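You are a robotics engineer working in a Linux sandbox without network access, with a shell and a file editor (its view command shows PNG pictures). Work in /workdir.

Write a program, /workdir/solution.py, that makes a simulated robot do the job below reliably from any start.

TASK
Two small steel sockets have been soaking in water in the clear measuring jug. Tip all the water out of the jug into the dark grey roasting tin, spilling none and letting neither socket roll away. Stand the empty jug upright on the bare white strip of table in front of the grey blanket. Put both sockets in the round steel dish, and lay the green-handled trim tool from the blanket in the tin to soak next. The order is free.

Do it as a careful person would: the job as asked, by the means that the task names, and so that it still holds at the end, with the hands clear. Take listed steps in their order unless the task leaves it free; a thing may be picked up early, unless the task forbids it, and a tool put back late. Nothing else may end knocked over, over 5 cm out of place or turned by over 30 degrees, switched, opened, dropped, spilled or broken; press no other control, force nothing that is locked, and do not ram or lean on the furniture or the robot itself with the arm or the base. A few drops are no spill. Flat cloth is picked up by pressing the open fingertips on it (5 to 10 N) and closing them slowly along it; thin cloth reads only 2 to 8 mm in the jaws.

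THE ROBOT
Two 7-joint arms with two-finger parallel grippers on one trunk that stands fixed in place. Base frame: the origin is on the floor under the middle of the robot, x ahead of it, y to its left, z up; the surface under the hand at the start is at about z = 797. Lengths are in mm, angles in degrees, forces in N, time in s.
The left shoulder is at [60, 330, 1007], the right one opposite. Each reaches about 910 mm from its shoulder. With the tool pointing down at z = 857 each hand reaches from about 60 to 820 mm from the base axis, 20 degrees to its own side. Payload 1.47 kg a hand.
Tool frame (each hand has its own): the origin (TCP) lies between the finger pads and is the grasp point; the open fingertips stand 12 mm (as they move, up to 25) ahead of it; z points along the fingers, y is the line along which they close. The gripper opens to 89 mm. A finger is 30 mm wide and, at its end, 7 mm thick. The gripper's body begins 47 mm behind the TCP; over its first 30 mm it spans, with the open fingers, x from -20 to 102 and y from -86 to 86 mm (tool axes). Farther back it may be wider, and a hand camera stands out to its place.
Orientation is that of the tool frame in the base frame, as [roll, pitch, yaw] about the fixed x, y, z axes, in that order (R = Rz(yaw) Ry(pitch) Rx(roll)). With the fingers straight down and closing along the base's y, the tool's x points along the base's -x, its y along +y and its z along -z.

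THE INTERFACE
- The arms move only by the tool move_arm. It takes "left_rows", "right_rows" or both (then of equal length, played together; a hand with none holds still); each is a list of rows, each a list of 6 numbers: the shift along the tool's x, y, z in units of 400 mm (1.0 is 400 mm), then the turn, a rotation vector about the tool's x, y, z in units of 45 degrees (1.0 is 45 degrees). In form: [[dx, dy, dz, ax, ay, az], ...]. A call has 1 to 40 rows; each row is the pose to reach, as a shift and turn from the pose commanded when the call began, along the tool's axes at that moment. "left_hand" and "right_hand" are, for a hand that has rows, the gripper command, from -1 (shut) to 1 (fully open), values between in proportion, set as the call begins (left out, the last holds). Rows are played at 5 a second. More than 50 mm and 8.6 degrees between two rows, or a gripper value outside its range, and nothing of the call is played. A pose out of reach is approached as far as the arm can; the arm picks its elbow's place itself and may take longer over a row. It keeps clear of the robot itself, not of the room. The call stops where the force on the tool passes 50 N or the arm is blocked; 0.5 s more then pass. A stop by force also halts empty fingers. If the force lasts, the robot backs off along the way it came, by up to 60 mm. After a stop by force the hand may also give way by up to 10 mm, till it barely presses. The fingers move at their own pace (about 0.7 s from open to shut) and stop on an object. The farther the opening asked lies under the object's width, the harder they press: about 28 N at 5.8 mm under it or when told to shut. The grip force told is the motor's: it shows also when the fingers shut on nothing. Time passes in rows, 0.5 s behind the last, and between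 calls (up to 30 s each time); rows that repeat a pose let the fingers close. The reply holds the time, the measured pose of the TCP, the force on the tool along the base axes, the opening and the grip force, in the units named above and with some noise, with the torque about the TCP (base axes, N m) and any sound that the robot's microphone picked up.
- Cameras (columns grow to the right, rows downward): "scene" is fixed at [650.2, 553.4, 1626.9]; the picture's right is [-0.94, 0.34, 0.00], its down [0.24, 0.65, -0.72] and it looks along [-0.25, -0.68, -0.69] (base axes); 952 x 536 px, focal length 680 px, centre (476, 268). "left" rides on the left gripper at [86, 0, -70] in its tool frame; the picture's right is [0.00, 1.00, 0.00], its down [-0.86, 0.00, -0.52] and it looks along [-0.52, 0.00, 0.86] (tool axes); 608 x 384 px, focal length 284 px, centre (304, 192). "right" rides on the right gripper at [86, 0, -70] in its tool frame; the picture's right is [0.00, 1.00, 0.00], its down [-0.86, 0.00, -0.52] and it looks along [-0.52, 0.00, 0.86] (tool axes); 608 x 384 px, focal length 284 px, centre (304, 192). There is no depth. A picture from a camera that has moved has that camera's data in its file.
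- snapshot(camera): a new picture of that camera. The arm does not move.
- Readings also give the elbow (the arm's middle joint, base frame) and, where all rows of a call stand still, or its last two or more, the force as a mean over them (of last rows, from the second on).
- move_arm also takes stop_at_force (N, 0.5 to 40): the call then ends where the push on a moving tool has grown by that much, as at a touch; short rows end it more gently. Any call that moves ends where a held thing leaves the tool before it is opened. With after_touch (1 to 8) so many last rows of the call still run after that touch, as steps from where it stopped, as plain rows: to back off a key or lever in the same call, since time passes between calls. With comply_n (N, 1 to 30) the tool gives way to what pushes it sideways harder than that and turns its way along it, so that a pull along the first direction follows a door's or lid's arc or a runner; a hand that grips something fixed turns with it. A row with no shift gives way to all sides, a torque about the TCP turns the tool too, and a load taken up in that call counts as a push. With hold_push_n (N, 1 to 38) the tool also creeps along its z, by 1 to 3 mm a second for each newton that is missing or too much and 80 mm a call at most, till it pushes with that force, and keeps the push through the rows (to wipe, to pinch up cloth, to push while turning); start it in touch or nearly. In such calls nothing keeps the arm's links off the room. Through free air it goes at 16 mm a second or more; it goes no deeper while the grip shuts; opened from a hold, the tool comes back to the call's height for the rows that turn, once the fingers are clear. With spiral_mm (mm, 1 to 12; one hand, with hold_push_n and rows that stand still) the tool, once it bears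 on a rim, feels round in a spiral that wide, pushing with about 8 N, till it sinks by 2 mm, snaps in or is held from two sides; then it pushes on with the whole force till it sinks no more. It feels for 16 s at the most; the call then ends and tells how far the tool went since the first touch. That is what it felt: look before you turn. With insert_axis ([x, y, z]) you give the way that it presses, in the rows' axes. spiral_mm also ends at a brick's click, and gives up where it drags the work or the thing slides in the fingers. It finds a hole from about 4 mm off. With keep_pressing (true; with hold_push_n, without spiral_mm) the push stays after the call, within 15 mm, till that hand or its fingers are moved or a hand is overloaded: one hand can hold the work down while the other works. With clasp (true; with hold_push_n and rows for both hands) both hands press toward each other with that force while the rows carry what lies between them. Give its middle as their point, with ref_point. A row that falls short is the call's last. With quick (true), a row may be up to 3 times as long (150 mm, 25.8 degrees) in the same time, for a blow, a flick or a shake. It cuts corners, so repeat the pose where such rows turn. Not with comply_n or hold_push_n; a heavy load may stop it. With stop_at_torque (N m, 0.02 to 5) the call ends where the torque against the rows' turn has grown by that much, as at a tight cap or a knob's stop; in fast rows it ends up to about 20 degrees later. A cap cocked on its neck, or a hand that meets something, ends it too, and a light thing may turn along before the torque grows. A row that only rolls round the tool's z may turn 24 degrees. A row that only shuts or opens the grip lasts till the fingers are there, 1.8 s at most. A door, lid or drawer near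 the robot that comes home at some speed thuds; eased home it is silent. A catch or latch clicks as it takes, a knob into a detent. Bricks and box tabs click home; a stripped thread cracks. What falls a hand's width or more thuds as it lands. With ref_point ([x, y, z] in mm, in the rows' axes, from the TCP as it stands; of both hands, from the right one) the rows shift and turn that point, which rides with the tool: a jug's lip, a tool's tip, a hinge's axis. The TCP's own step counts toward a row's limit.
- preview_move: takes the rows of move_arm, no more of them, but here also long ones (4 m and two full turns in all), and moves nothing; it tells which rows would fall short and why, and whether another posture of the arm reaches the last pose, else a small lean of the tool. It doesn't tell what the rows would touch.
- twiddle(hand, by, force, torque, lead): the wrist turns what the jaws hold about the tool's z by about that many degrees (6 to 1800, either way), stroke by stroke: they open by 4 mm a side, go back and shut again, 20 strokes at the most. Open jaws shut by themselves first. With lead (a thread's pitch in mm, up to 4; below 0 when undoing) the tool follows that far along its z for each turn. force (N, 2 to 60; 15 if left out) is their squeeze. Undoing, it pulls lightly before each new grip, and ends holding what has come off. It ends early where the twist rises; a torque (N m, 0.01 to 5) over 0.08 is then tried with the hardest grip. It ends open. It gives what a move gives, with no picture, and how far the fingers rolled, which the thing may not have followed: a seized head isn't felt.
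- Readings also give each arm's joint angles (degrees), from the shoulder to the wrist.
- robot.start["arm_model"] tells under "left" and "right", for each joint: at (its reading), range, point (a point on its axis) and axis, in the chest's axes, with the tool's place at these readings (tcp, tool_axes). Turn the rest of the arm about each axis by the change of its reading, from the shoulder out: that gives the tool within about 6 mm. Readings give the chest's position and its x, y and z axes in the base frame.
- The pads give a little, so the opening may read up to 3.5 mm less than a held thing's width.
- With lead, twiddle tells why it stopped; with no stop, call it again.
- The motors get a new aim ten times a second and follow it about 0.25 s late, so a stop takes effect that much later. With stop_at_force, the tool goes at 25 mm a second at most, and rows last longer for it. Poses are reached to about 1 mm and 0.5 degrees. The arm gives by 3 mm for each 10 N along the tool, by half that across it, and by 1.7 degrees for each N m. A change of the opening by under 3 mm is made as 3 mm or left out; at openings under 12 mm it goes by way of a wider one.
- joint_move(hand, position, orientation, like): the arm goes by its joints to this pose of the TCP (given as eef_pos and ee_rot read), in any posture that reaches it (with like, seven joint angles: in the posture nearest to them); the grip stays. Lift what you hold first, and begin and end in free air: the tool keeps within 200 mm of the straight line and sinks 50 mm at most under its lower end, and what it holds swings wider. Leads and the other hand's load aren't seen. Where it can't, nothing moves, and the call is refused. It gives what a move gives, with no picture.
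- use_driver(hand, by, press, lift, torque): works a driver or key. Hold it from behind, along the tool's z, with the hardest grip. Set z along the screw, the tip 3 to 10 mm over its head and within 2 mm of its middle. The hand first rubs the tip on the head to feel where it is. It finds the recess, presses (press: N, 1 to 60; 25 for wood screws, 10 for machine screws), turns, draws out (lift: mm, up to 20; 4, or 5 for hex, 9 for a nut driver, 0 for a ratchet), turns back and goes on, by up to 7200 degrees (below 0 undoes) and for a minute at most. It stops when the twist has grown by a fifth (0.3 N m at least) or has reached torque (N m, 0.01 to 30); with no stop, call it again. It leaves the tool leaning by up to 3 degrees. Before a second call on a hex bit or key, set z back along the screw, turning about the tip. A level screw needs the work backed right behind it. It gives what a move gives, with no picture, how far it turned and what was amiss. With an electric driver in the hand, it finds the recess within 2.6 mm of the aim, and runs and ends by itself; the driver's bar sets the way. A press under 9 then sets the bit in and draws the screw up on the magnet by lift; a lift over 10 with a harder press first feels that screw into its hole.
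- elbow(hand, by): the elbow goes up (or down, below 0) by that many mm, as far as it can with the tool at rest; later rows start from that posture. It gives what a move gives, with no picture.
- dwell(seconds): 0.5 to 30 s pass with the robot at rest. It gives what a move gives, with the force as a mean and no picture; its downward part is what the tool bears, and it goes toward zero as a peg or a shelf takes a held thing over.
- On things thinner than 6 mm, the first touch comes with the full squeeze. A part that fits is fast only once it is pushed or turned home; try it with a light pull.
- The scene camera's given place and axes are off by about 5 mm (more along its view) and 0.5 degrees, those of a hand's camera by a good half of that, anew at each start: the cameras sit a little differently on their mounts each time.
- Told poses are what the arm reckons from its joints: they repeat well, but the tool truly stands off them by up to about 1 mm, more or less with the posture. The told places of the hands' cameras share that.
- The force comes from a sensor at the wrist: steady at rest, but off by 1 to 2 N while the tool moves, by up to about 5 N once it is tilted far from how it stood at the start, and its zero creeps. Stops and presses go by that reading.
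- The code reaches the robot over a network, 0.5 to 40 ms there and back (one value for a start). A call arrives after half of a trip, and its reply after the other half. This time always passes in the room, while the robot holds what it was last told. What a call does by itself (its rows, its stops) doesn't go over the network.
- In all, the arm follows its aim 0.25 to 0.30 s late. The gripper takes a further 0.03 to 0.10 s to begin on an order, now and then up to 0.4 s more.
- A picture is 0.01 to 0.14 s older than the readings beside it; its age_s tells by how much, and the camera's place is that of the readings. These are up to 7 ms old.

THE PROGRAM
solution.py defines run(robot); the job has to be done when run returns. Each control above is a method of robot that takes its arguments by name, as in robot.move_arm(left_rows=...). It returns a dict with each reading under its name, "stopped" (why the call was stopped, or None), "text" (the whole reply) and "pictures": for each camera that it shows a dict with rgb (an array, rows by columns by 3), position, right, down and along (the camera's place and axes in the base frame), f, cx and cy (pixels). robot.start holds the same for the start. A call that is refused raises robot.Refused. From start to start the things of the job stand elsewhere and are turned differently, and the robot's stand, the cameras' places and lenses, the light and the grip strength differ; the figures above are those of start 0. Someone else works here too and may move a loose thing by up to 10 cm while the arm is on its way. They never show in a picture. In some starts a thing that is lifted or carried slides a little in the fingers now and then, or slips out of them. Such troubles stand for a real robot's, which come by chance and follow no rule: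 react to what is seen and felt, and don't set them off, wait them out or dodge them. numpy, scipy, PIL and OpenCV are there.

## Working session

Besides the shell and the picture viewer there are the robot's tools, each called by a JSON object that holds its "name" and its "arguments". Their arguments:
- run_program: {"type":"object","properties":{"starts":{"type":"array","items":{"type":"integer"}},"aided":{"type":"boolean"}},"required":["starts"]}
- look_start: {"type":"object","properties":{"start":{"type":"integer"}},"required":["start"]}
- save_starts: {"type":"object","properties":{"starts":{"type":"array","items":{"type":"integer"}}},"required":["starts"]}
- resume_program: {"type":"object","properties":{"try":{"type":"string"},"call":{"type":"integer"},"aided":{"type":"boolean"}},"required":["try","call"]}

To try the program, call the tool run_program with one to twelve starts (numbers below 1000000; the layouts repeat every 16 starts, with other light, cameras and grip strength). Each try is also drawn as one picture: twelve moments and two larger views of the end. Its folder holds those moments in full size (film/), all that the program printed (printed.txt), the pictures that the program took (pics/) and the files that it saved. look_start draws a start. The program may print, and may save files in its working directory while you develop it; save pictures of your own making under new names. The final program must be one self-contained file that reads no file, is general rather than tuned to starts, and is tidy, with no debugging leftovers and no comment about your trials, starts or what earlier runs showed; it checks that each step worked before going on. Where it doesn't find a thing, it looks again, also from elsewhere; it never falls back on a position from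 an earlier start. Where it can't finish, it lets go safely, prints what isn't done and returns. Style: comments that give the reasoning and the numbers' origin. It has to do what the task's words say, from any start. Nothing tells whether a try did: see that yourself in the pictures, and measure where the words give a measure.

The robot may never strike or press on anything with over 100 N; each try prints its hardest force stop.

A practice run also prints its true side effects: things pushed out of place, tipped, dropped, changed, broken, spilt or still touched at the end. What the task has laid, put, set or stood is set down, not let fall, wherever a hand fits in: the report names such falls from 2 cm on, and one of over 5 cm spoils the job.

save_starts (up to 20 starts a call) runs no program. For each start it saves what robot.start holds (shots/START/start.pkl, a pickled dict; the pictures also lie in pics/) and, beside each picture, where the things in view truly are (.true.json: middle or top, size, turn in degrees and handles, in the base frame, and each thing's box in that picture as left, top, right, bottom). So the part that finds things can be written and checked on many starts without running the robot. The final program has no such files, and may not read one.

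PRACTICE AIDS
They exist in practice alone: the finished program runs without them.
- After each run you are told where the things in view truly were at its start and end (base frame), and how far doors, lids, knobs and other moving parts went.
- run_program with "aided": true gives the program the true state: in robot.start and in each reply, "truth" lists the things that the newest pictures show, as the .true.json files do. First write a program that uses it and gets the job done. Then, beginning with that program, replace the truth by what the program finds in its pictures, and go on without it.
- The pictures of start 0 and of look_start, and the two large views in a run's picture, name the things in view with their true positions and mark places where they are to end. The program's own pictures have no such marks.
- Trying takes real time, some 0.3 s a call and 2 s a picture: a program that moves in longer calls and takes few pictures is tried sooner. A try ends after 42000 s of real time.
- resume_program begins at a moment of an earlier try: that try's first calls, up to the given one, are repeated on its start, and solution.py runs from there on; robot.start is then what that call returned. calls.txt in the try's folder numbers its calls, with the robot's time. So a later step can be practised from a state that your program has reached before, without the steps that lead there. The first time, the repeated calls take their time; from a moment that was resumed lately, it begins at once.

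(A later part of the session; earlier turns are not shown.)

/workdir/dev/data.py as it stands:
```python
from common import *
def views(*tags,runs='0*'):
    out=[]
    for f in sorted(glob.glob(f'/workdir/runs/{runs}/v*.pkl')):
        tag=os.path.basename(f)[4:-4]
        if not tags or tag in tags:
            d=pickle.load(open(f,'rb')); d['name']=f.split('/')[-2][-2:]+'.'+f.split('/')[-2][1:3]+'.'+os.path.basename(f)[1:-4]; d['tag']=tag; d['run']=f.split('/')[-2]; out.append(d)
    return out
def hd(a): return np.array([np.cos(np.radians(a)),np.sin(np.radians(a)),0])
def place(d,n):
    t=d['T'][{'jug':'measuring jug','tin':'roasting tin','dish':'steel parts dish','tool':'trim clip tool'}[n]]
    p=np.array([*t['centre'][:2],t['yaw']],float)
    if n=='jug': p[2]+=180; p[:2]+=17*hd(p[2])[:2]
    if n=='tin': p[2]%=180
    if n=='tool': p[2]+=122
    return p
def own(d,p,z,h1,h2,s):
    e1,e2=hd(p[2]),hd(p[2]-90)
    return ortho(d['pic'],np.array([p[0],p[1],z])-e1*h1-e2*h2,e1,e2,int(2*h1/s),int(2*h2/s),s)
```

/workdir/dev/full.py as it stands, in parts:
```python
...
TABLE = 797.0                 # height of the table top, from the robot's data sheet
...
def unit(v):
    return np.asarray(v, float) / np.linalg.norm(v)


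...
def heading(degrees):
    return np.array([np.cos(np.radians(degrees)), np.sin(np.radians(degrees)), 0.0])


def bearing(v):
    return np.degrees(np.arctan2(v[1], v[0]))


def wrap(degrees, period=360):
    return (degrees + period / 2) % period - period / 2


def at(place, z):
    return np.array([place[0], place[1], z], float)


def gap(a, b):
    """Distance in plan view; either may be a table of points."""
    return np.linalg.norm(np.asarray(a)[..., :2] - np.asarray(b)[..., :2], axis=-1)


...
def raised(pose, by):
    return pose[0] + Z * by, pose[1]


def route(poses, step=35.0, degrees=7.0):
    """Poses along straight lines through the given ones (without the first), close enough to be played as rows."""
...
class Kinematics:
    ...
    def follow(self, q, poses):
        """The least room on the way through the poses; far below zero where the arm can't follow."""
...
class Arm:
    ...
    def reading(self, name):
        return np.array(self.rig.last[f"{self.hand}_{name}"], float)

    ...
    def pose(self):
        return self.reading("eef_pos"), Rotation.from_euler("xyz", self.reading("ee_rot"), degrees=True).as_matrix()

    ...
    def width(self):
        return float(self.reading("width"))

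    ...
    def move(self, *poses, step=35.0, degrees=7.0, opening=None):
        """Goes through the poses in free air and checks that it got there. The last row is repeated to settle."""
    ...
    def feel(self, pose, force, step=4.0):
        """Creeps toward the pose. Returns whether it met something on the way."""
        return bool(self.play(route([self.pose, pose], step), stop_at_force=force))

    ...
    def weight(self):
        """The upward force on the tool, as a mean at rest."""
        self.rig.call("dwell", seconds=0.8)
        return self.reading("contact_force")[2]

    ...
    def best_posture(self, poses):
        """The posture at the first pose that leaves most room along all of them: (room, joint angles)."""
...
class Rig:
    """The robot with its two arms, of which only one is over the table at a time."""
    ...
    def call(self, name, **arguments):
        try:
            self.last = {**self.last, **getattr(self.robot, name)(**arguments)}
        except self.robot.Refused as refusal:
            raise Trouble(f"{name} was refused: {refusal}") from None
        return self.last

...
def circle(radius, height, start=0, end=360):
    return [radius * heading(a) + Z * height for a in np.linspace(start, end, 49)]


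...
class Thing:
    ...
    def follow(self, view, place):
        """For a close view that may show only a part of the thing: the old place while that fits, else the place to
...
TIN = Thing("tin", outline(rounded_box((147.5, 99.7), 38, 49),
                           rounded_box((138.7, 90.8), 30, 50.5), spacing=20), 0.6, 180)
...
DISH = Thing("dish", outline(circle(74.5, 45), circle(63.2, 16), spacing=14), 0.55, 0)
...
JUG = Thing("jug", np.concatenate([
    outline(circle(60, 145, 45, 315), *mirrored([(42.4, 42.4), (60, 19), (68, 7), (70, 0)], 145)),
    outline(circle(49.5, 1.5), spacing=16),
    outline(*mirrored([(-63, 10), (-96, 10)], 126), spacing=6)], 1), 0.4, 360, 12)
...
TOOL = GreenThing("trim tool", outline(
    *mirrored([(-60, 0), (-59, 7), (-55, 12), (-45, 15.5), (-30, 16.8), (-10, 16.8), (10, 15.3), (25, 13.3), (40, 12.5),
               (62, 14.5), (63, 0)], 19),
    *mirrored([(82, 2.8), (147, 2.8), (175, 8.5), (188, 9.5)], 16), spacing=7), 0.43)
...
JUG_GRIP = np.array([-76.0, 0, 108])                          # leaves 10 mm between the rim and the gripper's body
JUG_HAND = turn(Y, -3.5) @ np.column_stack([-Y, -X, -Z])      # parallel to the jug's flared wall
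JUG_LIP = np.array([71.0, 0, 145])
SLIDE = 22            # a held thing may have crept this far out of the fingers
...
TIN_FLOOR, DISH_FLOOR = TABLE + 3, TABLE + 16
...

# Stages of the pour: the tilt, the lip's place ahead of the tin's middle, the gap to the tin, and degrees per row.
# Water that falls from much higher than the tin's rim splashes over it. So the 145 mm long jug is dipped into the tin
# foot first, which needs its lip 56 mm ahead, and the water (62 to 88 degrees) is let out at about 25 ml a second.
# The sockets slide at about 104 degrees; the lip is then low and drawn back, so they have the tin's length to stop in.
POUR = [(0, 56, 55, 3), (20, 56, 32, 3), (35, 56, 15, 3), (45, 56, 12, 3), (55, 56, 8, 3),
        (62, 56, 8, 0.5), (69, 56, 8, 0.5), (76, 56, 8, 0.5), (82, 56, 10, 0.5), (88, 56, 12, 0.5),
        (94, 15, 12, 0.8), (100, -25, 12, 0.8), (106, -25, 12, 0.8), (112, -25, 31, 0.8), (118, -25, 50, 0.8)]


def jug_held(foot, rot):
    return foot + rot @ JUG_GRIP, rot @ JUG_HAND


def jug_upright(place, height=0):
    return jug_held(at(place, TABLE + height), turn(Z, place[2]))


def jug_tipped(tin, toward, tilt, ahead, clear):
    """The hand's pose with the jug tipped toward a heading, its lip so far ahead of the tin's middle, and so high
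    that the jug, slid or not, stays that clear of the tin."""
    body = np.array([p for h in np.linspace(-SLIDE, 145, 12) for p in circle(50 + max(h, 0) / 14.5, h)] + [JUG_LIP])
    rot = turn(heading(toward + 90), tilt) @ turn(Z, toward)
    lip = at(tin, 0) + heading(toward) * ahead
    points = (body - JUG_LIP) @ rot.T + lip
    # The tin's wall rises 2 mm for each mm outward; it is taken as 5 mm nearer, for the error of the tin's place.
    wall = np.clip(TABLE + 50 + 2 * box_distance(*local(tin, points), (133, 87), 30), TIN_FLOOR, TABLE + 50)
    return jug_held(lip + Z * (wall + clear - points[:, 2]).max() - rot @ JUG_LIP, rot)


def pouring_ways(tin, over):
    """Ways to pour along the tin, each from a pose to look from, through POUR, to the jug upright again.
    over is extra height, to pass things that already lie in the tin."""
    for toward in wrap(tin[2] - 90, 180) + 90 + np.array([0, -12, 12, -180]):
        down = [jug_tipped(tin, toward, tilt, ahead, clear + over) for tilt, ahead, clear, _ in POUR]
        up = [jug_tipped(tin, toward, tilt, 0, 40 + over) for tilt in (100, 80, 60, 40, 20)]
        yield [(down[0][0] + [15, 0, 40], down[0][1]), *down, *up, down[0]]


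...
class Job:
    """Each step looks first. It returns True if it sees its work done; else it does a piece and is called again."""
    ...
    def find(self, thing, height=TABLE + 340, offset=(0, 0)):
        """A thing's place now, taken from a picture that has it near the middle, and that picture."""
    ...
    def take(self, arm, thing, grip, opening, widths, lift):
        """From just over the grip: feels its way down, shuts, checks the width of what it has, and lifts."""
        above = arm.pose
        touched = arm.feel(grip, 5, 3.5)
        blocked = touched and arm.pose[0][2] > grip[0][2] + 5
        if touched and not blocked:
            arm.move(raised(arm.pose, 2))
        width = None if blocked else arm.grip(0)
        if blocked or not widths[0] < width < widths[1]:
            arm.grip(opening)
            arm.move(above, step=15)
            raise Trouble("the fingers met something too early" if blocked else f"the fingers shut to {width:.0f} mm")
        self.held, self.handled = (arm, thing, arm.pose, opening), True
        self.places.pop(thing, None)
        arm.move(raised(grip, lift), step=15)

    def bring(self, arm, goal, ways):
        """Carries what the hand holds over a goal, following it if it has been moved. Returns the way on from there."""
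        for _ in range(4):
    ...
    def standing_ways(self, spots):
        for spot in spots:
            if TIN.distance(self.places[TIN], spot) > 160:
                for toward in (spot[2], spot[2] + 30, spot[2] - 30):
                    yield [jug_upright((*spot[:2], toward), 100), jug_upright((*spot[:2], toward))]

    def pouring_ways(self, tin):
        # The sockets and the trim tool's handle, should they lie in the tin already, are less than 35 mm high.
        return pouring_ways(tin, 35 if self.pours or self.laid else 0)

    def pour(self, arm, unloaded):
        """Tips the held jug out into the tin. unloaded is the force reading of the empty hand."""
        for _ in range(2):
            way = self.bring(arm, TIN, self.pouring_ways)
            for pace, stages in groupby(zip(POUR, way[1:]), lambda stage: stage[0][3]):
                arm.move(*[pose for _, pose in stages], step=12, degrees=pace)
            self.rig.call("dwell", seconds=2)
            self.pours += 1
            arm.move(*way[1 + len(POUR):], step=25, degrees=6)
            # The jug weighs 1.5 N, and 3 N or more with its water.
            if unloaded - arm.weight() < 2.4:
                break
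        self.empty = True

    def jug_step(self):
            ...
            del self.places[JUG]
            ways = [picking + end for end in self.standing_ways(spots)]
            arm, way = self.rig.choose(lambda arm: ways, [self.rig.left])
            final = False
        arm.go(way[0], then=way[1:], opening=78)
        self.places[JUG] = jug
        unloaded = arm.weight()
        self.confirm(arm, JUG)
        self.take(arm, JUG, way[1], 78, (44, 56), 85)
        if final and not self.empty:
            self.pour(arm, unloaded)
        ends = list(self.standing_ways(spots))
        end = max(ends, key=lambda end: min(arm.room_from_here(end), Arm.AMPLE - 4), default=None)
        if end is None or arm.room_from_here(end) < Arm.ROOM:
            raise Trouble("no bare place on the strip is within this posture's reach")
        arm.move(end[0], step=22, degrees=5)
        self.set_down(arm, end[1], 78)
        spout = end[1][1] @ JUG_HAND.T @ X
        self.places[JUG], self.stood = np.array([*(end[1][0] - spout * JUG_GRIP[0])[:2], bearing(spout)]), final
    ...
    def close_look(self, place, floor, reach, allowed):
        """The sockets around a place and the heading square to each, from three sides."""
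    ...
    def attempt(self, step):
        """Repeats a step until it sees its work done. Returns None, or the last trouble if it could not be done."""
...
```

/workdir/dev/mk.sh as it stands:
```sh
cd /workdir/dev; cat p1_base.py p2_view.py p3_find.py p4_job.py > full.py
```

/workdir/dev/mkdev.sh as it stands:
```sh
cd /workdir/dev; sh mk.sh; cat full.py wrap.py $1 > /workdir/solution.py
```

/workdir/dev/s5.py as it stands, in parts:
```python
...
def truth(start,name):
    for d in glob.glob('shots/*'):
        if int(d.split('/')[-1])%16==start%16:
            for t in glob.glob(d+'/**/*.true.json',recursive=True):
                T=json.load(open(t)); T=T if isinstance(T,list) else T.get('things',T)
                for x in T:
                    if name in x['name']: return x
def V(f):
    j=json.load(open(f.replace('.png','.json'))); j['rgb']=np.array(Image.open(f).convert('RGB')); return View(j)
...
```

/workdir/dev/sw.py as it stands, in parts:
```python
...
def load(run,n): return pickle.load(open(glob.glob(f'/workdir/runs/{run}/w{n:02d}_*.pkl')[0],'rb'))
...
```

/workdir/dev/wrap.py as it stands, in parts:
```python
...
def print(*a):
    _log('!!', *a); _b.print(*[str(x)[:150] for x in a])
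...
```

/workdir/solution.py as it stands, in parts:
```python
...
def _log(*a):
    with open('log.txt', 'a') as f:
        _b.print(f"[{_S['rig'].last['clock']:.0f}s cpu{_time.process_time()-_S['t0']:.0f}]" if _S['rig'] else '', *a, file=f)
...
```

View /workdir/dev/a.png

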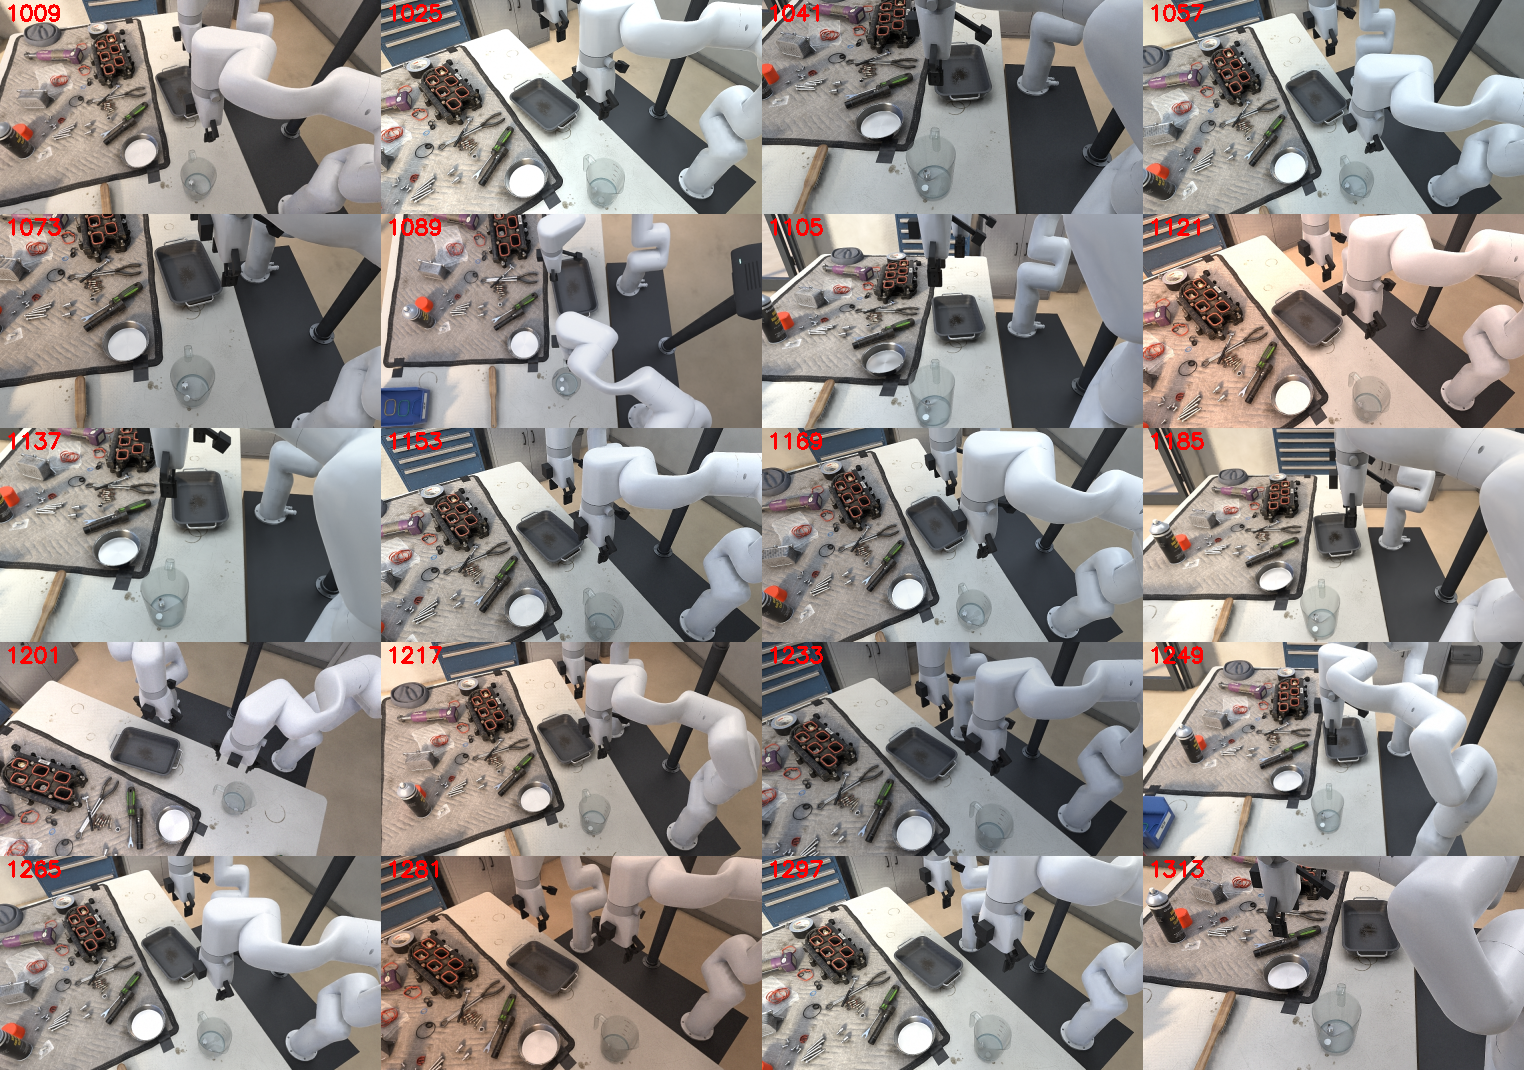

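```bash
cd /workdir; cp dev/p4_job.py dev/p4_job_020.py; python - <<'EOF'
s=open('dev/p4_job.py').read()
old=s[s.index("# Stages of the pour:"):s.index("def jug_held")]
new='''# Stages of the pour: the tilt, the lip's place ahead of the tin's middle, the gap to the tin, and degrees per row.
# Water that falls from higher than the tin's rim runs up its corners and over it. So the 145 mm long jug is dipped into
# the tin foot first, which needs its lip 38 mm ahead, and is lowest while the water (62 to 88 degrees) begins to run.
# The sockets slide at about 104 degrees; the lip is then low and drawn back, so they have the tin's length to stop in.
POUR = [(0, 38, 77, 3), (20, 38, 52, 3), (35, 38, 30, 3), (45, 38, 20, 3), (55, 38, 12, 3),
        (62, 38, 4, 0.5), (69, 38, 4, 0.5), (76, 38, 8, 0.5), (82, 38, 10, 0.5), (88, 38, 12, 0.5),
        (94, 10, 12, 0.8), (100, -25, 12, 0.8), (106, -25, 12, 0.8), (112, -25, 31, 0.8), (118, -25, 50, 0.8)]


'''
s=s.replace(old,new)
s=s.replace('''    that the jug, slid or not, stays that clear of the tin."""
    body = np.array([p for h in np.linspace(-SLIDE, 145, 12) for p in circle(50 + max(h, 0) / 14.5, h)] + [JUG_LIP])''',
'''    that the jug stays that clear of the tin."""
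    body = np.array([p for h in np.linspace(0, 145, 11) for p in circle(50 + h / 14.5, h)] + [JUG_LIP])''')
s=s.replace("up = [jug_tipped(tin, toward, tilt, 0, 40 + over) for tilt in (100, 80, 60, 40, 20)]","up = [jug_tipped(tin, toward, tilt, 0, 30 + SLIDE + over) for tilt in (100, 80, 60, 40, 20)]")
s=s.replace('''    def pour(self, arm, unloaded):
        """Tips the held jug out into the tin. unloaded is the force reading of the empty hand."""
''','''    def pour(self, arm, unloaded, gripped):
        """Tips the held jug out into the tin. unloaded is the force reading of the empty hand, gripped the width
        at which the jug was taken."""
''')
s=s.replace('''                arm.move(*[pose for _, pose in stages], step=12, degrees=pace)
''','''                # Handle and wall draw together toward the rim by 1 mm in 10, so the width tells to 3 mm how far
                # the jug has crept out of the fingers. The hand keeps that much further back along the jug's axis.
                crept = min(3 + 10 * max(gripped - arm.width, 0), SLIDE) * JUG_HAND.T @ Z
                arm.move(*[(p + r @ crept, r) for _, (p, r) in stages], step=12, degrees=pace)
''')
s=s.replace('''        self.take(arm, JUG, way[1], 78, (44, 56), 85)
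        if final and not self.empty:
            self.pour(arm, unloaded)''','''        gripped = self.take(arm, JUG, way[1], 78, (44, 56), 85)
        if final and not self.empty:
            self.pour(arm, unloaded, gripped)''')
s=s.replace('''        arm.move(raised(grip, lift), step=15)

''','''        arm.move(raised(grip, lift), step=15)
        return width

''')
s=s.replace('''"""From just over the grip: feels its way down, shuts, checks the width of what it has, and lifts."""''','''"""From just over the grip: feels its way down, shuts, checks the width of what it has, lifts, and returns
        that width."""''')
open('dev/p4_job.py','w').write(s)
EOF
sh dev/mk.sh; python - <<'EOF'
exec(open('/workdir/dev/full.py').read())
for tilt,ahead,clear,_ in POUR+[(t,0,52,0) for t in (100,80,60,40,20)]:
    p,r=jug_tipped(np.array([0,0,0.]),0,tilt,ahead,clear)
    lip=p+r@JUG_HAND.T@(JUG_LIP-JUG_GRIP)
    R=r@JUG_HAND.T; foot=p+R@(np.array([50,0,0])-JUG_GRIP)
    print(tilt,'lip',lip[0].round(),(lip[2]-800).round(),'foot',foot[0].round(),(foot[2]-800).round())
EOF
cat > dev/x_gap.py <<'EOF'

def _pour(self, arm, unloaded, gripped):
    way = self.bring(arm, TIN, self.pouring_ways)
    arm.move(*way[1:6], step=12, degrees=3)
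    p, r = way[5]; dw = gripped - arm.width
    fwd = unit(at(r @ JUG_HAND.T @ Z, 0))
    t = arm.feel(raised((p, r), -24), 3, 1.0); a = p[2] - arm.pose[0][2]; f = arm.reading('contact_force')
    arm.move((p, r), step=8)
    t2 = arm.feel((p - fwd * 45, r), 3, 1.2); b = (p - arm.pose[0]) @ fwd; f2 = arm.reading('contact_force')
    arm.move((p, r), step=8)
    print(f'dw {dw:.1f} down {t} {a:.1f} (12 planned) F{f} back {t2} {b:.1f} F{f2} w {gripped - arm.width:.1f}')
    arm.move(*way[1:5][::-1], step=25, degrees=6)
    self.empty = True; self.pours = 2
Job.pour = _pour
def run(robot):
    job = Job(robot); job.attempt(job.survey)
    def once():
        job.jug_step(); return True
    job.attempt(once)
    for k in range(1):
        tin, _ = job.find(TIN)
        dish, view = job.find(DISH, TABLE + 290, (-90, -50))
        job.close_look(dish, DISH_FLOOR, 70, lambda points: gap(points, dish) < 50)
        tin, _ = job.find(TIN)
    print('looks done')
EOF
sh dev/mkdev.sh x_gap.py
```

```text
0 lip 38.0 222.0 foot 17.0 77.0
20 lip 38.0 181.0 foot -31.0 52.0
35 lip 38.0 137.0 foot -62.0 30.0
45 lip 38.0 108.0 foot -79.0 20.0
55 lip 38.0 78.0 foot -93.0 12.0
62 lip 38.0 54.0 foot -100.0 4.0
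69 lip 38.0 36.0 foot -105.0 4.0
76 lip 38.0 23.0 foot -108.0 8.0
82 lip 38.0 10.0 foot -109.0 11.0
88 lip 38.0 12.0 foot -108.0 28.0
94 lip 10.0 28.0 foot -133.0 59.0
100 lip -25.0 20.0 foot -164.0 66.0
106 lip -25.0 12.0 foot -159.0 72.0
112 lip -25.0 31.0 foot -152.0 105.0
118 lip -25.0 50.0 foot -143.0 137.0
100 lip -0.0 53.0 foot -139.0 99.0
80 lip -0.0 103.0 foot -146.0 99.0
60 lip -0.0 153.0 foot -136.0 99.0
40 lip -0.0 177.0 foot -109.0 79.0
20 lip -0.0 204.0 foot -69.0 75.0
```

{"name": "run_program", "arguments": {"starts": [1010,1011,1014,1015,1020,1023]}}

```text
start 1010: the program ran to its end; ended at 119 s after 52 calls; force stops 0; side effects: none; picture: runs/023_start1010/film.png
truly, at the start (base frame, mm): measuring jug middle [500.0, 255.0, 869.0], turned -90.0 degrees; roasting tin middle [486.0, -90.0, 822.0], turned -93.0 degrees; bare table strip top [425.0, -150.0, 797.0], turned -90.0 degrees; 17 mm socket middle [520.0, 250.0, 815.0], turned -90.0 degrees; steel parts dish middle [690.0, 80.0, 821.0], turned -90.0 degrees; trim clip tool middle [736.0, -102.0, 813.0], turned -90.0 degrees
truly, at the end (base frame, mm): measuring jug middle [428.0, -476.0, 869.0], turned -89.0 degrees; roasting tin middle [486.0, -91.0, 822.0], turned -93.0 degrees; bare table strip top [425.0, -150.0, 797.0], turned -90.0 degrees; 17 mm socket middle [450.0, -433.0, 815.0], turned -115.0 degrees; steel parts dish middle [690.0, 80.0, 821.0], turned -90.0 degrees; trim clip tool middle [736.0, -102.0, 813.0], turned -90.0 degrees; flashlight middle [756.0, -48.0, 817.0], turned -58.0 degrees; near left captive bolt middle [692.0, -377.0, 847.0], slid to -0.0 (shut 0.0, open 10.0); hose pliers middle [772.0, -248.0, 805.0], turned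 -90.0 degrees; 13 mm hex socket middle [807.0, -117.0, 813.0], turned 110.0 degrees; pliers handle middle [761.0, -266.0, 805.0], turned to -0.0 degrees (shut 0.0, open 22.0); star-drive screw middle [792.0, -179.0, 806.0], turned -163.0 degrees; sponge middle [660.0, 530.0, 813.0]; star-drive screw middle [803.0, -162.0, 806.0], turned -152.0 degrees; rusty hex screw middle [799.0, -189.0, 806.0], turned -172.0 degrees
truly, parts that move: pliers handle turns from 0 (shut) to 22 (open) degrees: -0 at the start, -0 to -0 on the way, -0 at the end; lockout tail cap turns from 0 (shut) to 90 (open) degrees: 0 at the start, 0 to 0 on the way, 0 at the end; near left captive bolt slides from 0 (shut) to 10 (open) mm: -0 at the start, -0 to -0 on the way, -0 at the end; near second captive bolt slides from 0 (shut) to 10 (open) mm: -0 at the start, -0 to -0 on the way, -0 at the end; near third captive bolt slides from 0 (shut) to 10 (open) mm: -0 at the start, -0 to -0 on the way, -0 at the end; swivel drive turns from -10 (shut) to 115 (open) degrees: 0 at the start, 0 to 0 on the way, 0 at the end; far left captive bolt slides from 0 (shut) to 10 (open) mm: -0 at the start, -0 to -0 on the way, -0 at the end; flashlight button slides from 0 (shut) to 2 (open) mm: -0 at the start, -0 to -0 on the way, -0 at the end
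dw 0.0 down True 12.2 (12 planned) F[-0.5  0.5 -2.7] back True 20.1 F[-0.5  1.7 -2. ] w 0.0
looks done

start 1011: the program ran to its end; ended at 122 s after 54 calls; force stops 0; side effects: none; picture: runs/023_start1011/film.png
truly, at the start (base frame, mm): measuring jug middle [500.0, 205.0, 869.0], turned -90.0 degrees; roasting tin middle [393.0, -92.0, 822.0], turned 97.0 degrees; bare table strip top [425.0, -200.0, 797.0], turned -90.0 degrees; 17 mm socket middle [520.0, 200.0, 815.0], turned -90.0 degrees; steel parts dish middle [690.0, 30.0, 821.0], turned -90.0 degrees; trim clip tool middle [736.0, -152.0, 813.0], turned -90.0 degrees
truly, at the end (base frame, mm): measuring jug middle [430.0, -477.0, 869.0], turned -91.0 degrees; roasting tin middle [393.0, -93.0, 822.0], turned 97.0 degrees; bare table strip top [425.0, -200.0, 797.0], turned -90.0 degrees; 17 mm socket middle [449.0, -452.0, 815.0], turned -103.0 degrees; steel parts dish middle [690.0, 30.0, 821.0], turned -90.0 degrees; trim clip tool middle [736.0, -152.0, 813.0], turned -90.0 degrees
truly, parts that move: lockout tail cap turns from 0 (shut) to 90 (open) degrees: 0 at the start, 0 to 0 on the way, 0 at the end; pliers handle turns from 0 (shut) to 22 (open) degrees: -0 at the start, -0 to -0 on the way, -0 at the end; near left captive bolt slides from 0 (shut) to 10 (open) mm: -0 at the start, -0 to -0 on the way, -0 at the end; swivel drive turns from -10 (shut) to 115 (open) degrees: 0 at the start, 0 to 0 on the way, 0 at the end; flashlight button slides from 0 (shut) to 2 (open) mm: -0 at the start, -0 to -0 on the way, -0 at the end
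dw 0.0 down True 12.3 (12 planned) F[ 0.4 -1.  -2.8] back True 22.1 F[-0.1 -0.7 -2.8] w 0.0
looks done

start 1014: the program ran to its end; ended at 125 s after 52 calls; force stops 0; side effects: none; picture: runs/023_start1014/film.png
truly, at the start (base frame, mm): measuring jug middle [450.0, 155.0, 869.0], turned -90.0 degrees; roasting tin middle [314.0, -365.0, 822.0], turned -89.0 degrees; bare table strip top [375.0, -250.0, 797.0], turned -90.0 degrees; 17 mm socket middle [470.0, 150.0, 815.0], turned -90.0 degrees; steel parts dish middle [640.0, -20.0, 821.0], turned -90.0 degrees; trim clip tool middle [686.0, -202.0, 813.0], turned -90.0 degrees
truly, at the end (base frame, mm): measuring jug middle [376.0, -752.0, 869.0], turned -93.0 degrees; roasting tin middle [314.0, -366.0, 822.0], turned -89.0 degrees; bare table strip top [375.0, -250.0, 797.0], turned -90.0 degrees; 17 mm socket middle [398.0, -706.0, 815.0], turned 23.0 degrees; steel parts dish middle [640.0, -20.0, 821.0], turned -90.0 degrees; trim clip tool middle [686.0, -202.0, 813.0], turned -90.0 degrees; sponge middle [610.0, 430.0, 813.0]; near left captive bolt middle [642.0, -477.0, 847.0], slid to -0.0 (shut 0.0, open 10.0)
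truly, parts that move: lockout tail cap turns from 0 (shut) to 90 (open) degrees: 0 at the start, 0 to 0 on the way, 0 at the end; near left captive bolt slides from 0 (shut) to 10 (open) mm: -0 at the start, -0 to -0 on the way, -0 at the end; swivel drive turns from -10 (shut) to 115 (open) degrees: 0 at the start, 0 to 0 on the way, 0 at the end; pliers handle turns from 0 (shut) to 22 (open) degrees: -0 at the start, -0 to -0 on the way, -0 at the end; far left captive bolt slides from 0 (shut) to 10 (open) mm: -0 at the start, -0 to -0 on the way, -0 at the end; flashlight button slides from 0 (shut) to 2 (open) mm: -0 at the start, -0 to -0 on the way, -0 at the end
dw 0.4 down True 9.4 (12 planned) F[-0.3 -0.1 -2.7] back True 10.9 F[-0.1  0.4 -2.5] w 0.4
looks done

start 1015: the program ran to its end; ended at 124 s after 56 calls; force stops 0; side effects: none; picture: runs/023_start1015/film.png
truly, at the start (base frame, mm): measuring jug middle [500.0, 205.0, 869.0], turned -90.0 degrees; roasting tin middle [404.0, -127.0, 822.0], turned -64.0 degrees; bare table strip top [425.0, -200.0, 797.0], turned -90.0 degrees; 17 mm socket middle [520.0, 200.0, 815.0], turned -90.0 degrees; steel parts dish middle [690.0, 30.0, 821.0], turned -90.0 degrees; trim clip tool middle [736.0, -152.0, 813.0], turned -90.0 degrees
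truly, at the end (base frame, mm): measuring jug middle [425.0, -509.0, 869.0], turned -94.0 degrees; roasting tin middle [405.0, -128.0, 822.0], turned -64.0 degrees; bare table strip top [425.0, -200.0, 797.0], turned -90.0 degrees; 17 mm socket middle [448.0, -465.0, 815.0], turned -99.0 degrees; steel parts dish middle [690.0, 30.0, 821.0], turned -90.0 degrees; trim clip tool middle [736.0, -152.0, 813.0], turned -90.0 degrees; flashlight middle [756.0, -98.0, 817.0], turned -57.0 degrees
truly, parts that move: lockout tail cap turns from 0 (shut) to 90 (open) degrees: 0 at the start, 0 to 0 on the way, 0 at the end; pliers handle turns from 0 (shut) to 22 (open) degrees: -0 at the start, -0 to -0 on the way, -0 at the end; near left captive bolt slides from 0 (shut) to 10 (open) mm: -0 at the start, -0 to -0 on the way, -0 at the end; swivel drive turns from -10 (shut) to 115 (open) degrees: 0 at the start, 0 to 0 on the way, 0 at the end; flashlight button slides from 0 (shut) to 2 (open) mm: -0 at the start, -0 to -0 on the way, -0 at the end
dw 1.1 down True 6.6 (12 planned) F[ 0.4 -1.  -3.1] back True 10.0 F[ 0.  -0.4 -2.4] w 1.1
looks done

start 1020: the program ran to its end; ended at 124 s after 54 calls; force stops 0; side effects: none; picture: runs/023_start1020/film.png
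truly, at the start (base frame, mm): measuring jug middle [500.0, 205.0, 869.0], turned -90.0 degrees; roasting tin middle [469.0, -203.0, 822.0], turned 96.0 degrees; bare table strip top [425.0, -200.0, 797.0], turned -90.0 degrees; 17 mm socket middle [520.0, 200.0, 815.0], turned -90.0 degrees; steel parts dish middle [690.0, 30.0, 821.0], turned -90.0 degrees; trim clip tool middle [736.0, -152.0, 813.0], turned -90.0 degrees
truly, at the end (base frame, mm): measuring jug middle [429.0, -588.0, 869.0], turned -89.0 degrees; roasting tin middle [469.0, -203.0, 822.0], turned 96.0 degrees; bare table strip top [425.0, -200.0, 797.0], turned -90.0 degrees; 17 mm socket middle [448.0, -562.0, 815.0], turned -103.0 degrees; steel parts dish middle [690.0, 30.0, 821.0], turned -90.0 degrees; trim clip tool middle [736.0, -152.0, 813.0], turned -90.0 degrees; near left captive bolt middle [692.0, -427.0, 847.0], slid to -0.0 (shut 0.0, open 10.0); flashlight middle [756.0, -98.0, 817.0], turned -58.0 degrees; hose pliers middle [772.0, -298.0, 805.0], turned -90.0 degrees; pliers handle middle [761.0, -316.0, 805.0], turned to -0.0 degrees (shut 0.0, open 22.0); universal joint middle [755.0, -372.0, 807.0], turned 57.0 degrees; star-drive screw middle [792.0, -229.0, 806.0], turned -163.0 degrees; 13 mm hex socket middle [807.0, -167.0, 813.0], turned 110.0 degrees; rusty hex screw middle [799.0, -239.0, 806.0], turned -172.0 degrees
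truly, parts that move: lockout tail cap turns from 0 (shut) to 90 (open) degrees: 0 at the start, 0 to 0 on the way, 0 at the end; pliers handle turns from 0 (shut) to 22 (open) degrees: -0 at the start, -0 to -0 on the way, -0 at the end; near left captive bolt slides from 0 (shut) to 10 (open) mm: -0 at the start, -0 to -0 on the way, -0 at the end; near second captive bolt slides from 0 (shut) to 10 (open) mm: -0 at the start, -0 to -0 on the way, -0 at the end; near third captive bolt slides from 0 (shut) to 10 (open) mm: -0 at the start, -0 to -0 on the way, -0 at the end; swivel drive turns from -10 (shut) to 115 (open) degrees: 0 at the start, 0 to 0 on the way, 0 at the end; far left captive bolt slides from 0 (shut) to 10 (open) mm: -0 at the start, -0 to -0 on the way, -0 at the end; flashlight button slides from 0 (shut) to 2 (open) mm: -0 at the start, -0 to -0 on the way, -0 at the end
dw 0.0 down True 11.4 (12 planned) F[-0.1  0.3 -3.2] back True 20.2 F[ 0.1  1.5 -2.3] w 0.0
looks done

start 1023: the program ran to its end; ended at 125 s after 53 calls; force stops 0; side effects: none; picture: runs/023_start1023/film.png
truly, at the start (base frame, mm): measuring jug middle [450.0, 205.0, 869.0], turned -90.0 degrees; roasting tin middle [371.0, -190.0, 822.0], turned -72.0 degrees; bare table strip top [375.0, -200.0, 797.0], turned -90.0 degrees; 17 mm socket middle [470.0, 200.0, 815.0], turned -90.0 degrees; steel parts dish middle [640.0, 30.0, 821.0], turned -90.0 degrees; trim clip tool middle [686.0, -152.0, 813.0], turned -90.0 degrees
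truly, at the end (base frame, mm): measuring jug middle [380.0, -575.0, 869.0], turned -91.0 degrees; roasting tin middle [371.0, -190.0, 822.0], turned -72.0 degrees; bare table strip top [375.0, -200.0, 797.0], turned -90.0 degrees; 17 mm socket middle [399.0, -550.0, 815.0], turned -103.0 degrees; steel parts dish middle [640.0, 30.0, 821.0], turned -90.0 degrees; trim clip tool middle [686.0, -152.0, 813.0], turned -90.0 degrees; sponge middle [610.0, 480.0, 813.0]; flashlight middle [706.0, -98.0, 817.0], turned -58.0 degrees; near left captive bolt middle [642.0, -427.0, 847.0], slid to -0.0 (shut 0.0, open 10.0)
truly, parts that move: lockout tail cap turns from 0 (shut) to 90 (open) degrees: 0 at the start, 0 to 0 on the way, 0 at the end; near left captive bolt slides from 0 (shut) to 10 (open) mm: -0 at the start, -0 to -0 on the way, -0 at the end; pliers handle turns from 0 (shut) to 22 (open) degrees: -0 at the start, -0 to -0 on the way, -0 at the end; swivel drive turns from -10 (shut) to 115 (open) degrees: 0 at the start, 0 to 0 on the way, 0 at the end; far left captive bolt slides from 0 (shut) to 10 (open) mm: -0 at the start, -0 to -0 on the way, -0 at the end; flashlight button slides from 0 (shut) to 2 (open) mm: -0 at the start, -0 to -0 on the way, -0 at the end
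dw 0.0 down True 12.4 (12 planned) F[-0.2 -0.1 -2.8] back True 19.4 F[-0.6  0.6 -2.4] w 0.0
looks done
```

```bash
cd /workdir; cat > dev/x_pour2.py <<'EOF'

import os as _os
_start = int(_os.getcwd().split('start')[-1])
_V = {1025: 'old', 1073: 'old', 1041: .5, 1121: .5, 1169: .5, 1153: .5, 1057: 1.2, 1105: 1.2, 1233: 1.2, 1137: 2.4, 1281: 2.4, 1297: 2.4}[_start]
if _V == 'old':
    POUR = [(0, 56, 77, 3), (20, 56, 53, 3), (35, 56, 33, 3), (45, 56, 28, 3), (55, 56, 21, 3),
        (62, 56, 17, 0.5), (69, 56, 15, 0.5), (76, 56, 16, 0.5), (82, 56, 18, 0.5), (88, 56, 12, 0.5)] + POUR[10:]
else:
    POUR = [(t, a, c, _V if p == 0.5 else p) for t, a, c, p in POUR]
def _scene(job, name):
    ps = [job.rig.call('snapshot', camera='scene')['pictures']['scene'] for _ in range(5)]
    _pk.dump({**{k: ps[0][k] for k in ('position', 'right', 'down', 'along', 'f', 'cx', 'cy')}, 'rgb': np.mean([p['rgb'] for p in ps], 0).astype(np.float32)}, open(name + '.pkl', 'wb'))
class _End(Exception): pass
def _pour(self, arm, unloaded, gripped):
    tin = self.places[TIN]
    away = jug_upright((tin[0] + 20, tin[1] - 350, 90), 110)
    print('VARIANT', _V, 'FULL', round(unloaded - arm.weight(), 1))
    arm.move(away, step=22, degrees=5); _scene(self, 'before')
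    way = self.bring(arm, TIN, self.pouring_ways)
    for pace, stages in groupby(zip(POUR, way[1:]), lambda stage: stage[0][3]):
        crept = min(3 + 10 * max(gripped - arm.width, 0), SLIDE) * JUG_HAND.T @ Z
        arm.move(*[(p + r @ crept, r) for _, (p, r) in stages], step=12, degrees=pace)
        _log('stage', pace, 'dw', round(gripped - arm.width, 1), arm.reading('contact_force'))
    self.rig.call("dwell", seconds=1)
    arm.move(*way[1 + len(POUR):], away, step=30, degrees=7); _scene(self, 'after')
    print('LEFT', round(unloaded - arm.reading('contact_force')[2], 1))
    raise _End
Job.pour = _pour
def run(robot):
    job = Job(robot); job.attempt(job.survey)
    try: job.attempt(job.jug_step)
    except _End: pass
EOF
sh dev/mkdev.sh x_pour2.py; python -m py_compile solution.py; cat > dev/k6.py <<'EOF'
import pickle,numpy as np
exec(open('/workdir/dev/full.py').read())
class R:
    class Refused(Exception): pass
for s in (1025,1073,1041,1121,1169,1153,1057,1105,1233,1137,1281,1297):
    R.start=pickle.load(open(f'/workdir/shots/{s}/start.pkl','rb'))
    rig=Rig(R); tin=np.array([352,-292,99.]); rig.places[TIN]=tin; jug=np.array([400,172,-90.])
    away=jug_upright((tin[0]+20,tin[1]-350,90),110)
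    picking=[jug_upright(jug,70),jug_upright(jug),jug_upright(jug,85)]
    mid=next(pouring_ways(tin,0))
    r,q=rig.right.best_posture(picking+mid+[jug_upright((330,-670,90),100),jug_upright((330,-670,90))])
    print(s,round(r,1),rig.right.kin.follow(q[None],route(picking+[away]+mid+[away],40,10)))
EOF
python dev/k6.py
```

```text
1025 -3.3 [-99.]
1073 -3.3 [-99.]
1041 -3.2 [-99.]
1121 -99.0 [-99.]
1169 -3.2 [-99.]
1153 -3.2 [-99.]
1057 -3.3 [-99.]
1105 -3.2 [-99.]
1233 -3.2 [-99.]
1137 -3.2 [-99.]
1281 -3.4 [-99.]
1297 -3.4 [-99.]
```

```bash
cd /workdir; cat dev/k5.py; python - <<'EOF'
import json,glob,numpy as np
exec(open('dev/s5.py').read().split('def V(f)')[0])
# heading of the jug at the look before the pour (camera rides on tool x)
for r in sorted(glob.glob('runs/014*')+glob.glob('runs/020*')):
    st=int(r.split('start')[-1]); t=truth(st,'tin'); c=t['centre']; y=wrap(t['yaw']-90,180)+90
    for f in sorted(glob.glob(r+'/pics/*_right.json'))[6:12]:
        j=json.load(open(f)); e=np.array(j['position'])
        if 1085<e[2]<1105 and np.hypot(*(e[:2]-c[:2]))<200:
            print(r,c[:2],y,'right axis',round(bearing(j['right'])),'offset',round(wrap(bearing(j['right'])+180-y))); break
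EOF
```

```text
import full,time,sys
from full import *
from common import load,truth
from data import place
rng=np.random.default_rng(int(sys.argv[1])); PUSH=float(sys.argv[2])
class Fake:
    Refused=Exception
    def __init__(s,st): s.start=st
for s in range(16):
    st=load(s); T={'T':truth(s)}
    try: P={n:place(T,n) for n in ('tin','jug','dish','tool')}
    except KeyError as e: print(s,'no truth',e); continue
    P['tool'][:2]-=65*heading(P['tool'][2])[:2]; P['jug'][:2]-=2.5*heading(P['jug'][2])[:2]; P['dish'][2]=0
    for n in P: P[n][:2]+=PUSH*heading(rng.uniform(0,360))[:2]
    j=Job(Fake(st)); j.places.update({TIN:P['tin'],DISH:P['dish'],TOOL:P['tool']}); tin,jug,dish,tool=[P[n] for n in ('tin','jug','dish','tool')]
    j.blanket=T['T']['bare table strip']['top'][0]+152
    spots=[np.array([j.blanket-150,tin[1]-d,90]) for d in (370,345,395,320,420)]
    o=[];t=time.time()
    def ch(name,ways,arms):
        cnt=[0]
        def w(arm):
            for x in ways(arm): cnt[0]+=1; yield x
        try: arm,way=j.rig.choose(w,arms); o.append(f'{name}:{arm.hand[0]}{cnt[0]}/{arm.best_posture(way)[0]:.0f}'); return way
        except Trouble: o.append(name+':FAIL')
    picking=[jug_upright(jug,70),jug_upright(jug),jug_upright(jug,85)]; ends=list(j.standing_ways(spots))[:6]
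    if ch('jug',lambda arm:(picking+m+e for m in pouring_ways(tin,0) for e in ends),j.arms[:1]) is None:
        ch('pick',lambda arm:[picking],j.arms[:1])
        sp=[np.array([j.blanket-150,tin[1]+d,90]) for d in range(320,521,25)]
        ch('relay',lambda arm:(picking+e for e in j.standing_ways(sp)),j.arms[1:])
    j.places[JUG]=spots[0]
    for k in range(2):
        so=beside(tin,rng.uniform(-100,100),rng.uniform(-60,60),813)
        G=socket_grips(so,rng.uniform(0,180),TIN_FLOOR,lambda p:-box_distance(*local(tin,p),(120,76),20),spots[0],[])
        ch('sock',lambda arm:([(at(so,TRAVEL),g[1]),g,(at(so,LOW+10),g[1]),*e] for g,_ in G for e in dish_ways(dish,[],arm.kin.shoulder)),j.arms)
    grips=[(at(tool,TOOL_GRIP+l/8),hand_down(tool[2],l)) for l in (0,15,30)]
    ch('tool',lambda arm:([raised(g,60),g,raised(g,105),*e] for g,l in zip(grips,(0,15,30)) for e in laying_ways(tin,tool[2],l)),j.arms)
    def lk(name,target,height,offset=(0,0)):
        def ways(arm):
            out=unit(at(at(target,0)-arm.kin.shoulder,0))
            for shift in (0,40,-40,80,-80,-160):
                for side in (0,30,-30,60,-60):
                    pose=camera_pose(at(target,height)+at(offset,0)+out*shift,at(target,TABLE)-35*heading(side),side)
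                    yield [raised(pose,max(TRAVEL-pose[0][2],0)),pose]
        ch(name,ways,j.arms)
    lk('Ltin',tin,1137); lk('Ljug',jug,1137); lk('Ldish',dish,1087,(-90,-50)); lk('Ltool',tool,1137); lk('Lspot',spots[0],1137); lk('Lstrip',(tin[0]+40,tin[1]-380),1227)
    for off in ((70,-20),(-70,-20),(0,20)): lk('w',tin,1057,beside((0,0,tin[2]),*off,0))
    if s==0:
        for tg in j.OVERVIEW+j.FURTHER: lk('ov',tg,1227)
    print(s,tin[:2].round(),*o,'%.0fs'%(time.time()-t),flush=True)
runs/014_start176 [365.0, -187.0] 118.0 right axis -62 offset 0
runs/014_start177 [352.0, -292.0] 99.0 right axis -81 offset 0
runs/014_start178 [486.0, -90.0] 88.0 right axis -92 offset 0
runs/014_start180 [321.0, -60.0] 93.0 right axis -88 offset -1
runs/014_start181 [299.0, -177.0] 95.0 right axis -86 offset -1
runs/014_start182 [314.0, -365.0] 91.0 right axis -88 offset 1
runs/014_start183 [404.0, -127.0] 116.0 right axis -63 offset 1
runs/014_start184 [375.0, -297.0] 84.0 right axis -95 offset 1
runs/014_start186 [355.0, -180.0] 97.0 right axis -84 offset -1
runs/014_start188 [469.0, -203.0] 96.0 right axis -84 offset 0
runs/014_start190 [374.0, -258.0] 82.0 right axis -98 offset 0
runs/014_start191 [371.0, -190.0] 108.0 right axis -72 offset 0
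runs/020_start241 [352.0, -292.0] 99.0 right axis -81 offset 0
runs/020_start243 [393.0, -92.0] 97.0 right axis -83 offset 0
runs/020_start246 [314.0, -365.0] 91.0 right axis -89 offset 0
runs/020_start249 [344.0, -82.0] 84.0 right axis -96 offset 0
runs/020_start251 [333.0, -190.0] 77.0 right axis -103 offset 0
runs/020_start253 [333.0, -175.0] 88.0 right axis -91 offset 1
```

```bash
cd /workdir/dev; cat > k7.py <<'EOF'
import sys
from common import load,truth
from data import place
for src in ('final_a.py','full.py'):
    exec(open(src).read()); print(src)
    class Fake:
        Refused=Exception
        def __init__(s,st): s.start=st
    for s in range(16):
        st=load(s); T={'T':truth(s)}
        P={n:place(T,n) for n in ('tin','jug','dish','tool')}
        P['tool'][:2]-=65*heading(P['tool'][2])[:2]; P['jug'][:2]-=2.5*heading(P['jug'][2])[:2]; P['dish'][2]=0
        j=Job(Fake(st)); j.places.update({TIN:P['tin'],DISH:P['dish'],TOOL:P['tool']}); tin,jug=P['tin'],P['jug']
        j.blanket=T['T']['bare table strip']['top'][0]+152
        spots=[np.array([j.blanket-150,tin[1]-d,90]) for d in (370,345,395,320,420)]
        picking=[jug_upright(jug,70),jug_upright(jug),jug_upright(jug,85)]; ends=list(j.standing_ways(spots))[:6]
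        m=next(pouring_ways(tin,0)); a=j.rig.right
        print(s,tin.round(),jug.round(),[round(float(a.best_posture(picking+m+e)[0])) for e in ends[:3]],'pour only',round(float(a.best_posture(m)[0])),flush=True)
EOF
python k7.py
```

```text
final_a.py
0 [ 365. -187.  118.] [450. 170.  90.] [39, 39, 39] pour only 27
1 [ 352. -292.   99.] [400. 170.  90.] [32, 25, 31] pour only 26
2 [486. -90.  88.] [500. 270.  90.] [22, 22, 22] pour only 32
3 [393. -92.  97.] [500. 220.  90.] [31, 31, 31] pour only 26
4 [321. -60.  93.] [450. 270.  90.] [25, 25, 25] pour only 25
5 [ 299. -177.   95.] [400. 220.  90.] [30, 30, 29] pour only 25
6 [ 314. -365.   91.] [450. 170.  90.] [25, 25, 25] pour only 25
7 [ 404. -127.  116.] [500. 220.  90.] [37, 37, 37] pour only 35
8 [ 375. -297.   84.] [500. 220.  90.] [30, 25, 32] pour only 25
9 [344. -82.  84.] [450. 220.  90.] [25, 25, 25] pour only 25
10 [ 355. -180.   97.] [450. 220.  90.] [33, 33, 33] pour only 26
11 [ 333. -190.   77.] [450. 220.  90.] [28, 28, 28] pour only 25
12 [ 469. -203.   96.] [500. 220.  90.] [38, 38, 38] pour only 36
13 [ 333. -175.   88.] [450. 170.  90.] [31, 31, 31] pour only 25
14 [ 374. -258.   82.] [450. 220.  90.] [31, 34, 36] pour only 26
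15 [ 371. -190.  108.] [450. 220.  90.] [38, 38, 38] pour only 28
full.py
0 [ 365. -187.  118.] [450. 170.  90.] [37, 37, 37] pour only 26
1 [ 352. -292.   99.] [400. 170.  90.] [31, 28, 31] pour only 27
2 [486. -90.  88.] [500. 270.  90.] [22, 22, 22] pour only 32
3 [393. -92.  97.] [500. 220.  90.] [31, 31, 31] pour only 25
4 [321. -60.  93.] [450. 270.  90.] [25, 25, 25] pour only 26
5 [ 299. -177.   95.] [400. 220.  90.] [29, 29, 29] pour only 26
6 [ 314. -365.   91.] [450. 170.  90.] [22, 22, 22] pour only 24
7 [ 404. -127.  116.] [500. 220.  90.] [39, 39, 39] pour only 35
8 [ 375. -297.   84.] [500. 220.  90.] [27, 32, 32] pour only 26
9 [344. -82.  84.] [450. 220.  90.] [26, 26, 26] pour only 27
10 [ 355. -180.   97.] [450. 220.  90.] [33, 33, 33] pour only 25
11 [ 333. -190.   77.] [450. 220.  90.] [27, 27, 27] pour only 25
12 [ 469. -203.   96.] [500. 220.  90.] [39, 39, 39] pour only 36
13 [ 333. -175.   88.] [450. 170.  90.] [30, 30, 30] pour only 26
14 [ 374. -258.   82.] [450. 220.  90.] [33, 26, 36] pour only 28
15 [ 371. -190.  108.] [450. 220.  90.] [38, 38, 38] pour only 27
```

```bash
cd /workdir; sed -i 's/400,172,-90\./400,170,90./' dev/k6.py; python dev/k6.py; sh dev/mkdev.sh x_pour2.py
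```

```text
1025 31.2 [3.57847197]
1073 31.2 [3.51458925]
1041 31.2 [3.53287811]
1121 31.3 [3.47478619]
1169 31.3 [3.9651544]
1153 31.2 [3.94073716]
1057 31.2 [3.50164088]
1105 31.3 [3.66716968]
1233 31.3 [4.20966236]
1137 31.2 [3.54214784]
1281 31.3 [3.53775015]
1297 31.3 [4.01963706]
```

```bash
cd /workdir; cat > dev/k6.py <<'EOF'
import pickle,numpy as np
exec(open('/workdir/dev/full.py').read())
class R:
    class Refused(Exception): pass
for s in (1025,1073):
    R.start=pickle.load(open(f'/workdir/shots/{s}/start.pkl','rb'))
    rig=Rig(R); tin=np.array([352,-292,99.]); rig.places[TIN]=tin; jug=np.array([400,170,90.])
    picking=[jug_upright(jug,70),jug_upright(jug),jug_upright(jug,85)]
    mid=next(pouring_ways(tin,0))
    r,q=rig.right.best_posture(picking+mid+[jug_upright((330,-670,90),100),jug_upright((330,-670,90))])
    for dx,dy,h in ((20,-350,110),(60,-300,110),(100,-250,120),(0,-200,150),(60,-150,150),(120,-200,150)):
        away=jug_upright((tin[0]+dx,tin[1]+dy,90),h)
        print(s,dx,dy,h,rig.right.kin.follow(q[None],route(picking+[away],40,10)),rig.right.kin.follow(q[None],route(picking+[away]+mid+[away],40,10)))
EOF
python dev/k6.py
```

```text
1025 20 -350 110 [27.77170623] [3.57847197]
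1025 60 -300 110 [25.21729326] [-99.]
1025 100 -250 120 [35.77596953] [-99.]
1025 0 -200 150 [44.49418174] [31.39379092]
1025 60 -150 150 [47.14602324] [31.20105955]
1025 120 -200 150 [41.69285016] [31.14885468]
1073 20 -350 110 [27.75709459] [3.51458925]
1073 60 -300 110 [25.36851607] [-99.]
1073 100 -250 120 [35.77154161] [-99.]
1073 0 -200 150 [44.50220225] [31.40494843]
1073 60 -150 150 [47.13200224] [31.2124145]
1073 120 -200 150 [41.69508849] [31.16014627]
```

```bash
cd /workdir; sed -i 's/away = jug_upright((tin\[0\] + 20, tin\[1\] - 350, 90), 110)/away = jug_upright((tin[0], tin[1] - 200, 90), 150)/' dev/x_pour2.py; grep -n "away =" dev/x_pour2.py; sh dev/mkdev.sh x_pour2.py
```

```text
16:    away = jug_upright((tin[0], tin[1] - 200, 90), 150)
```

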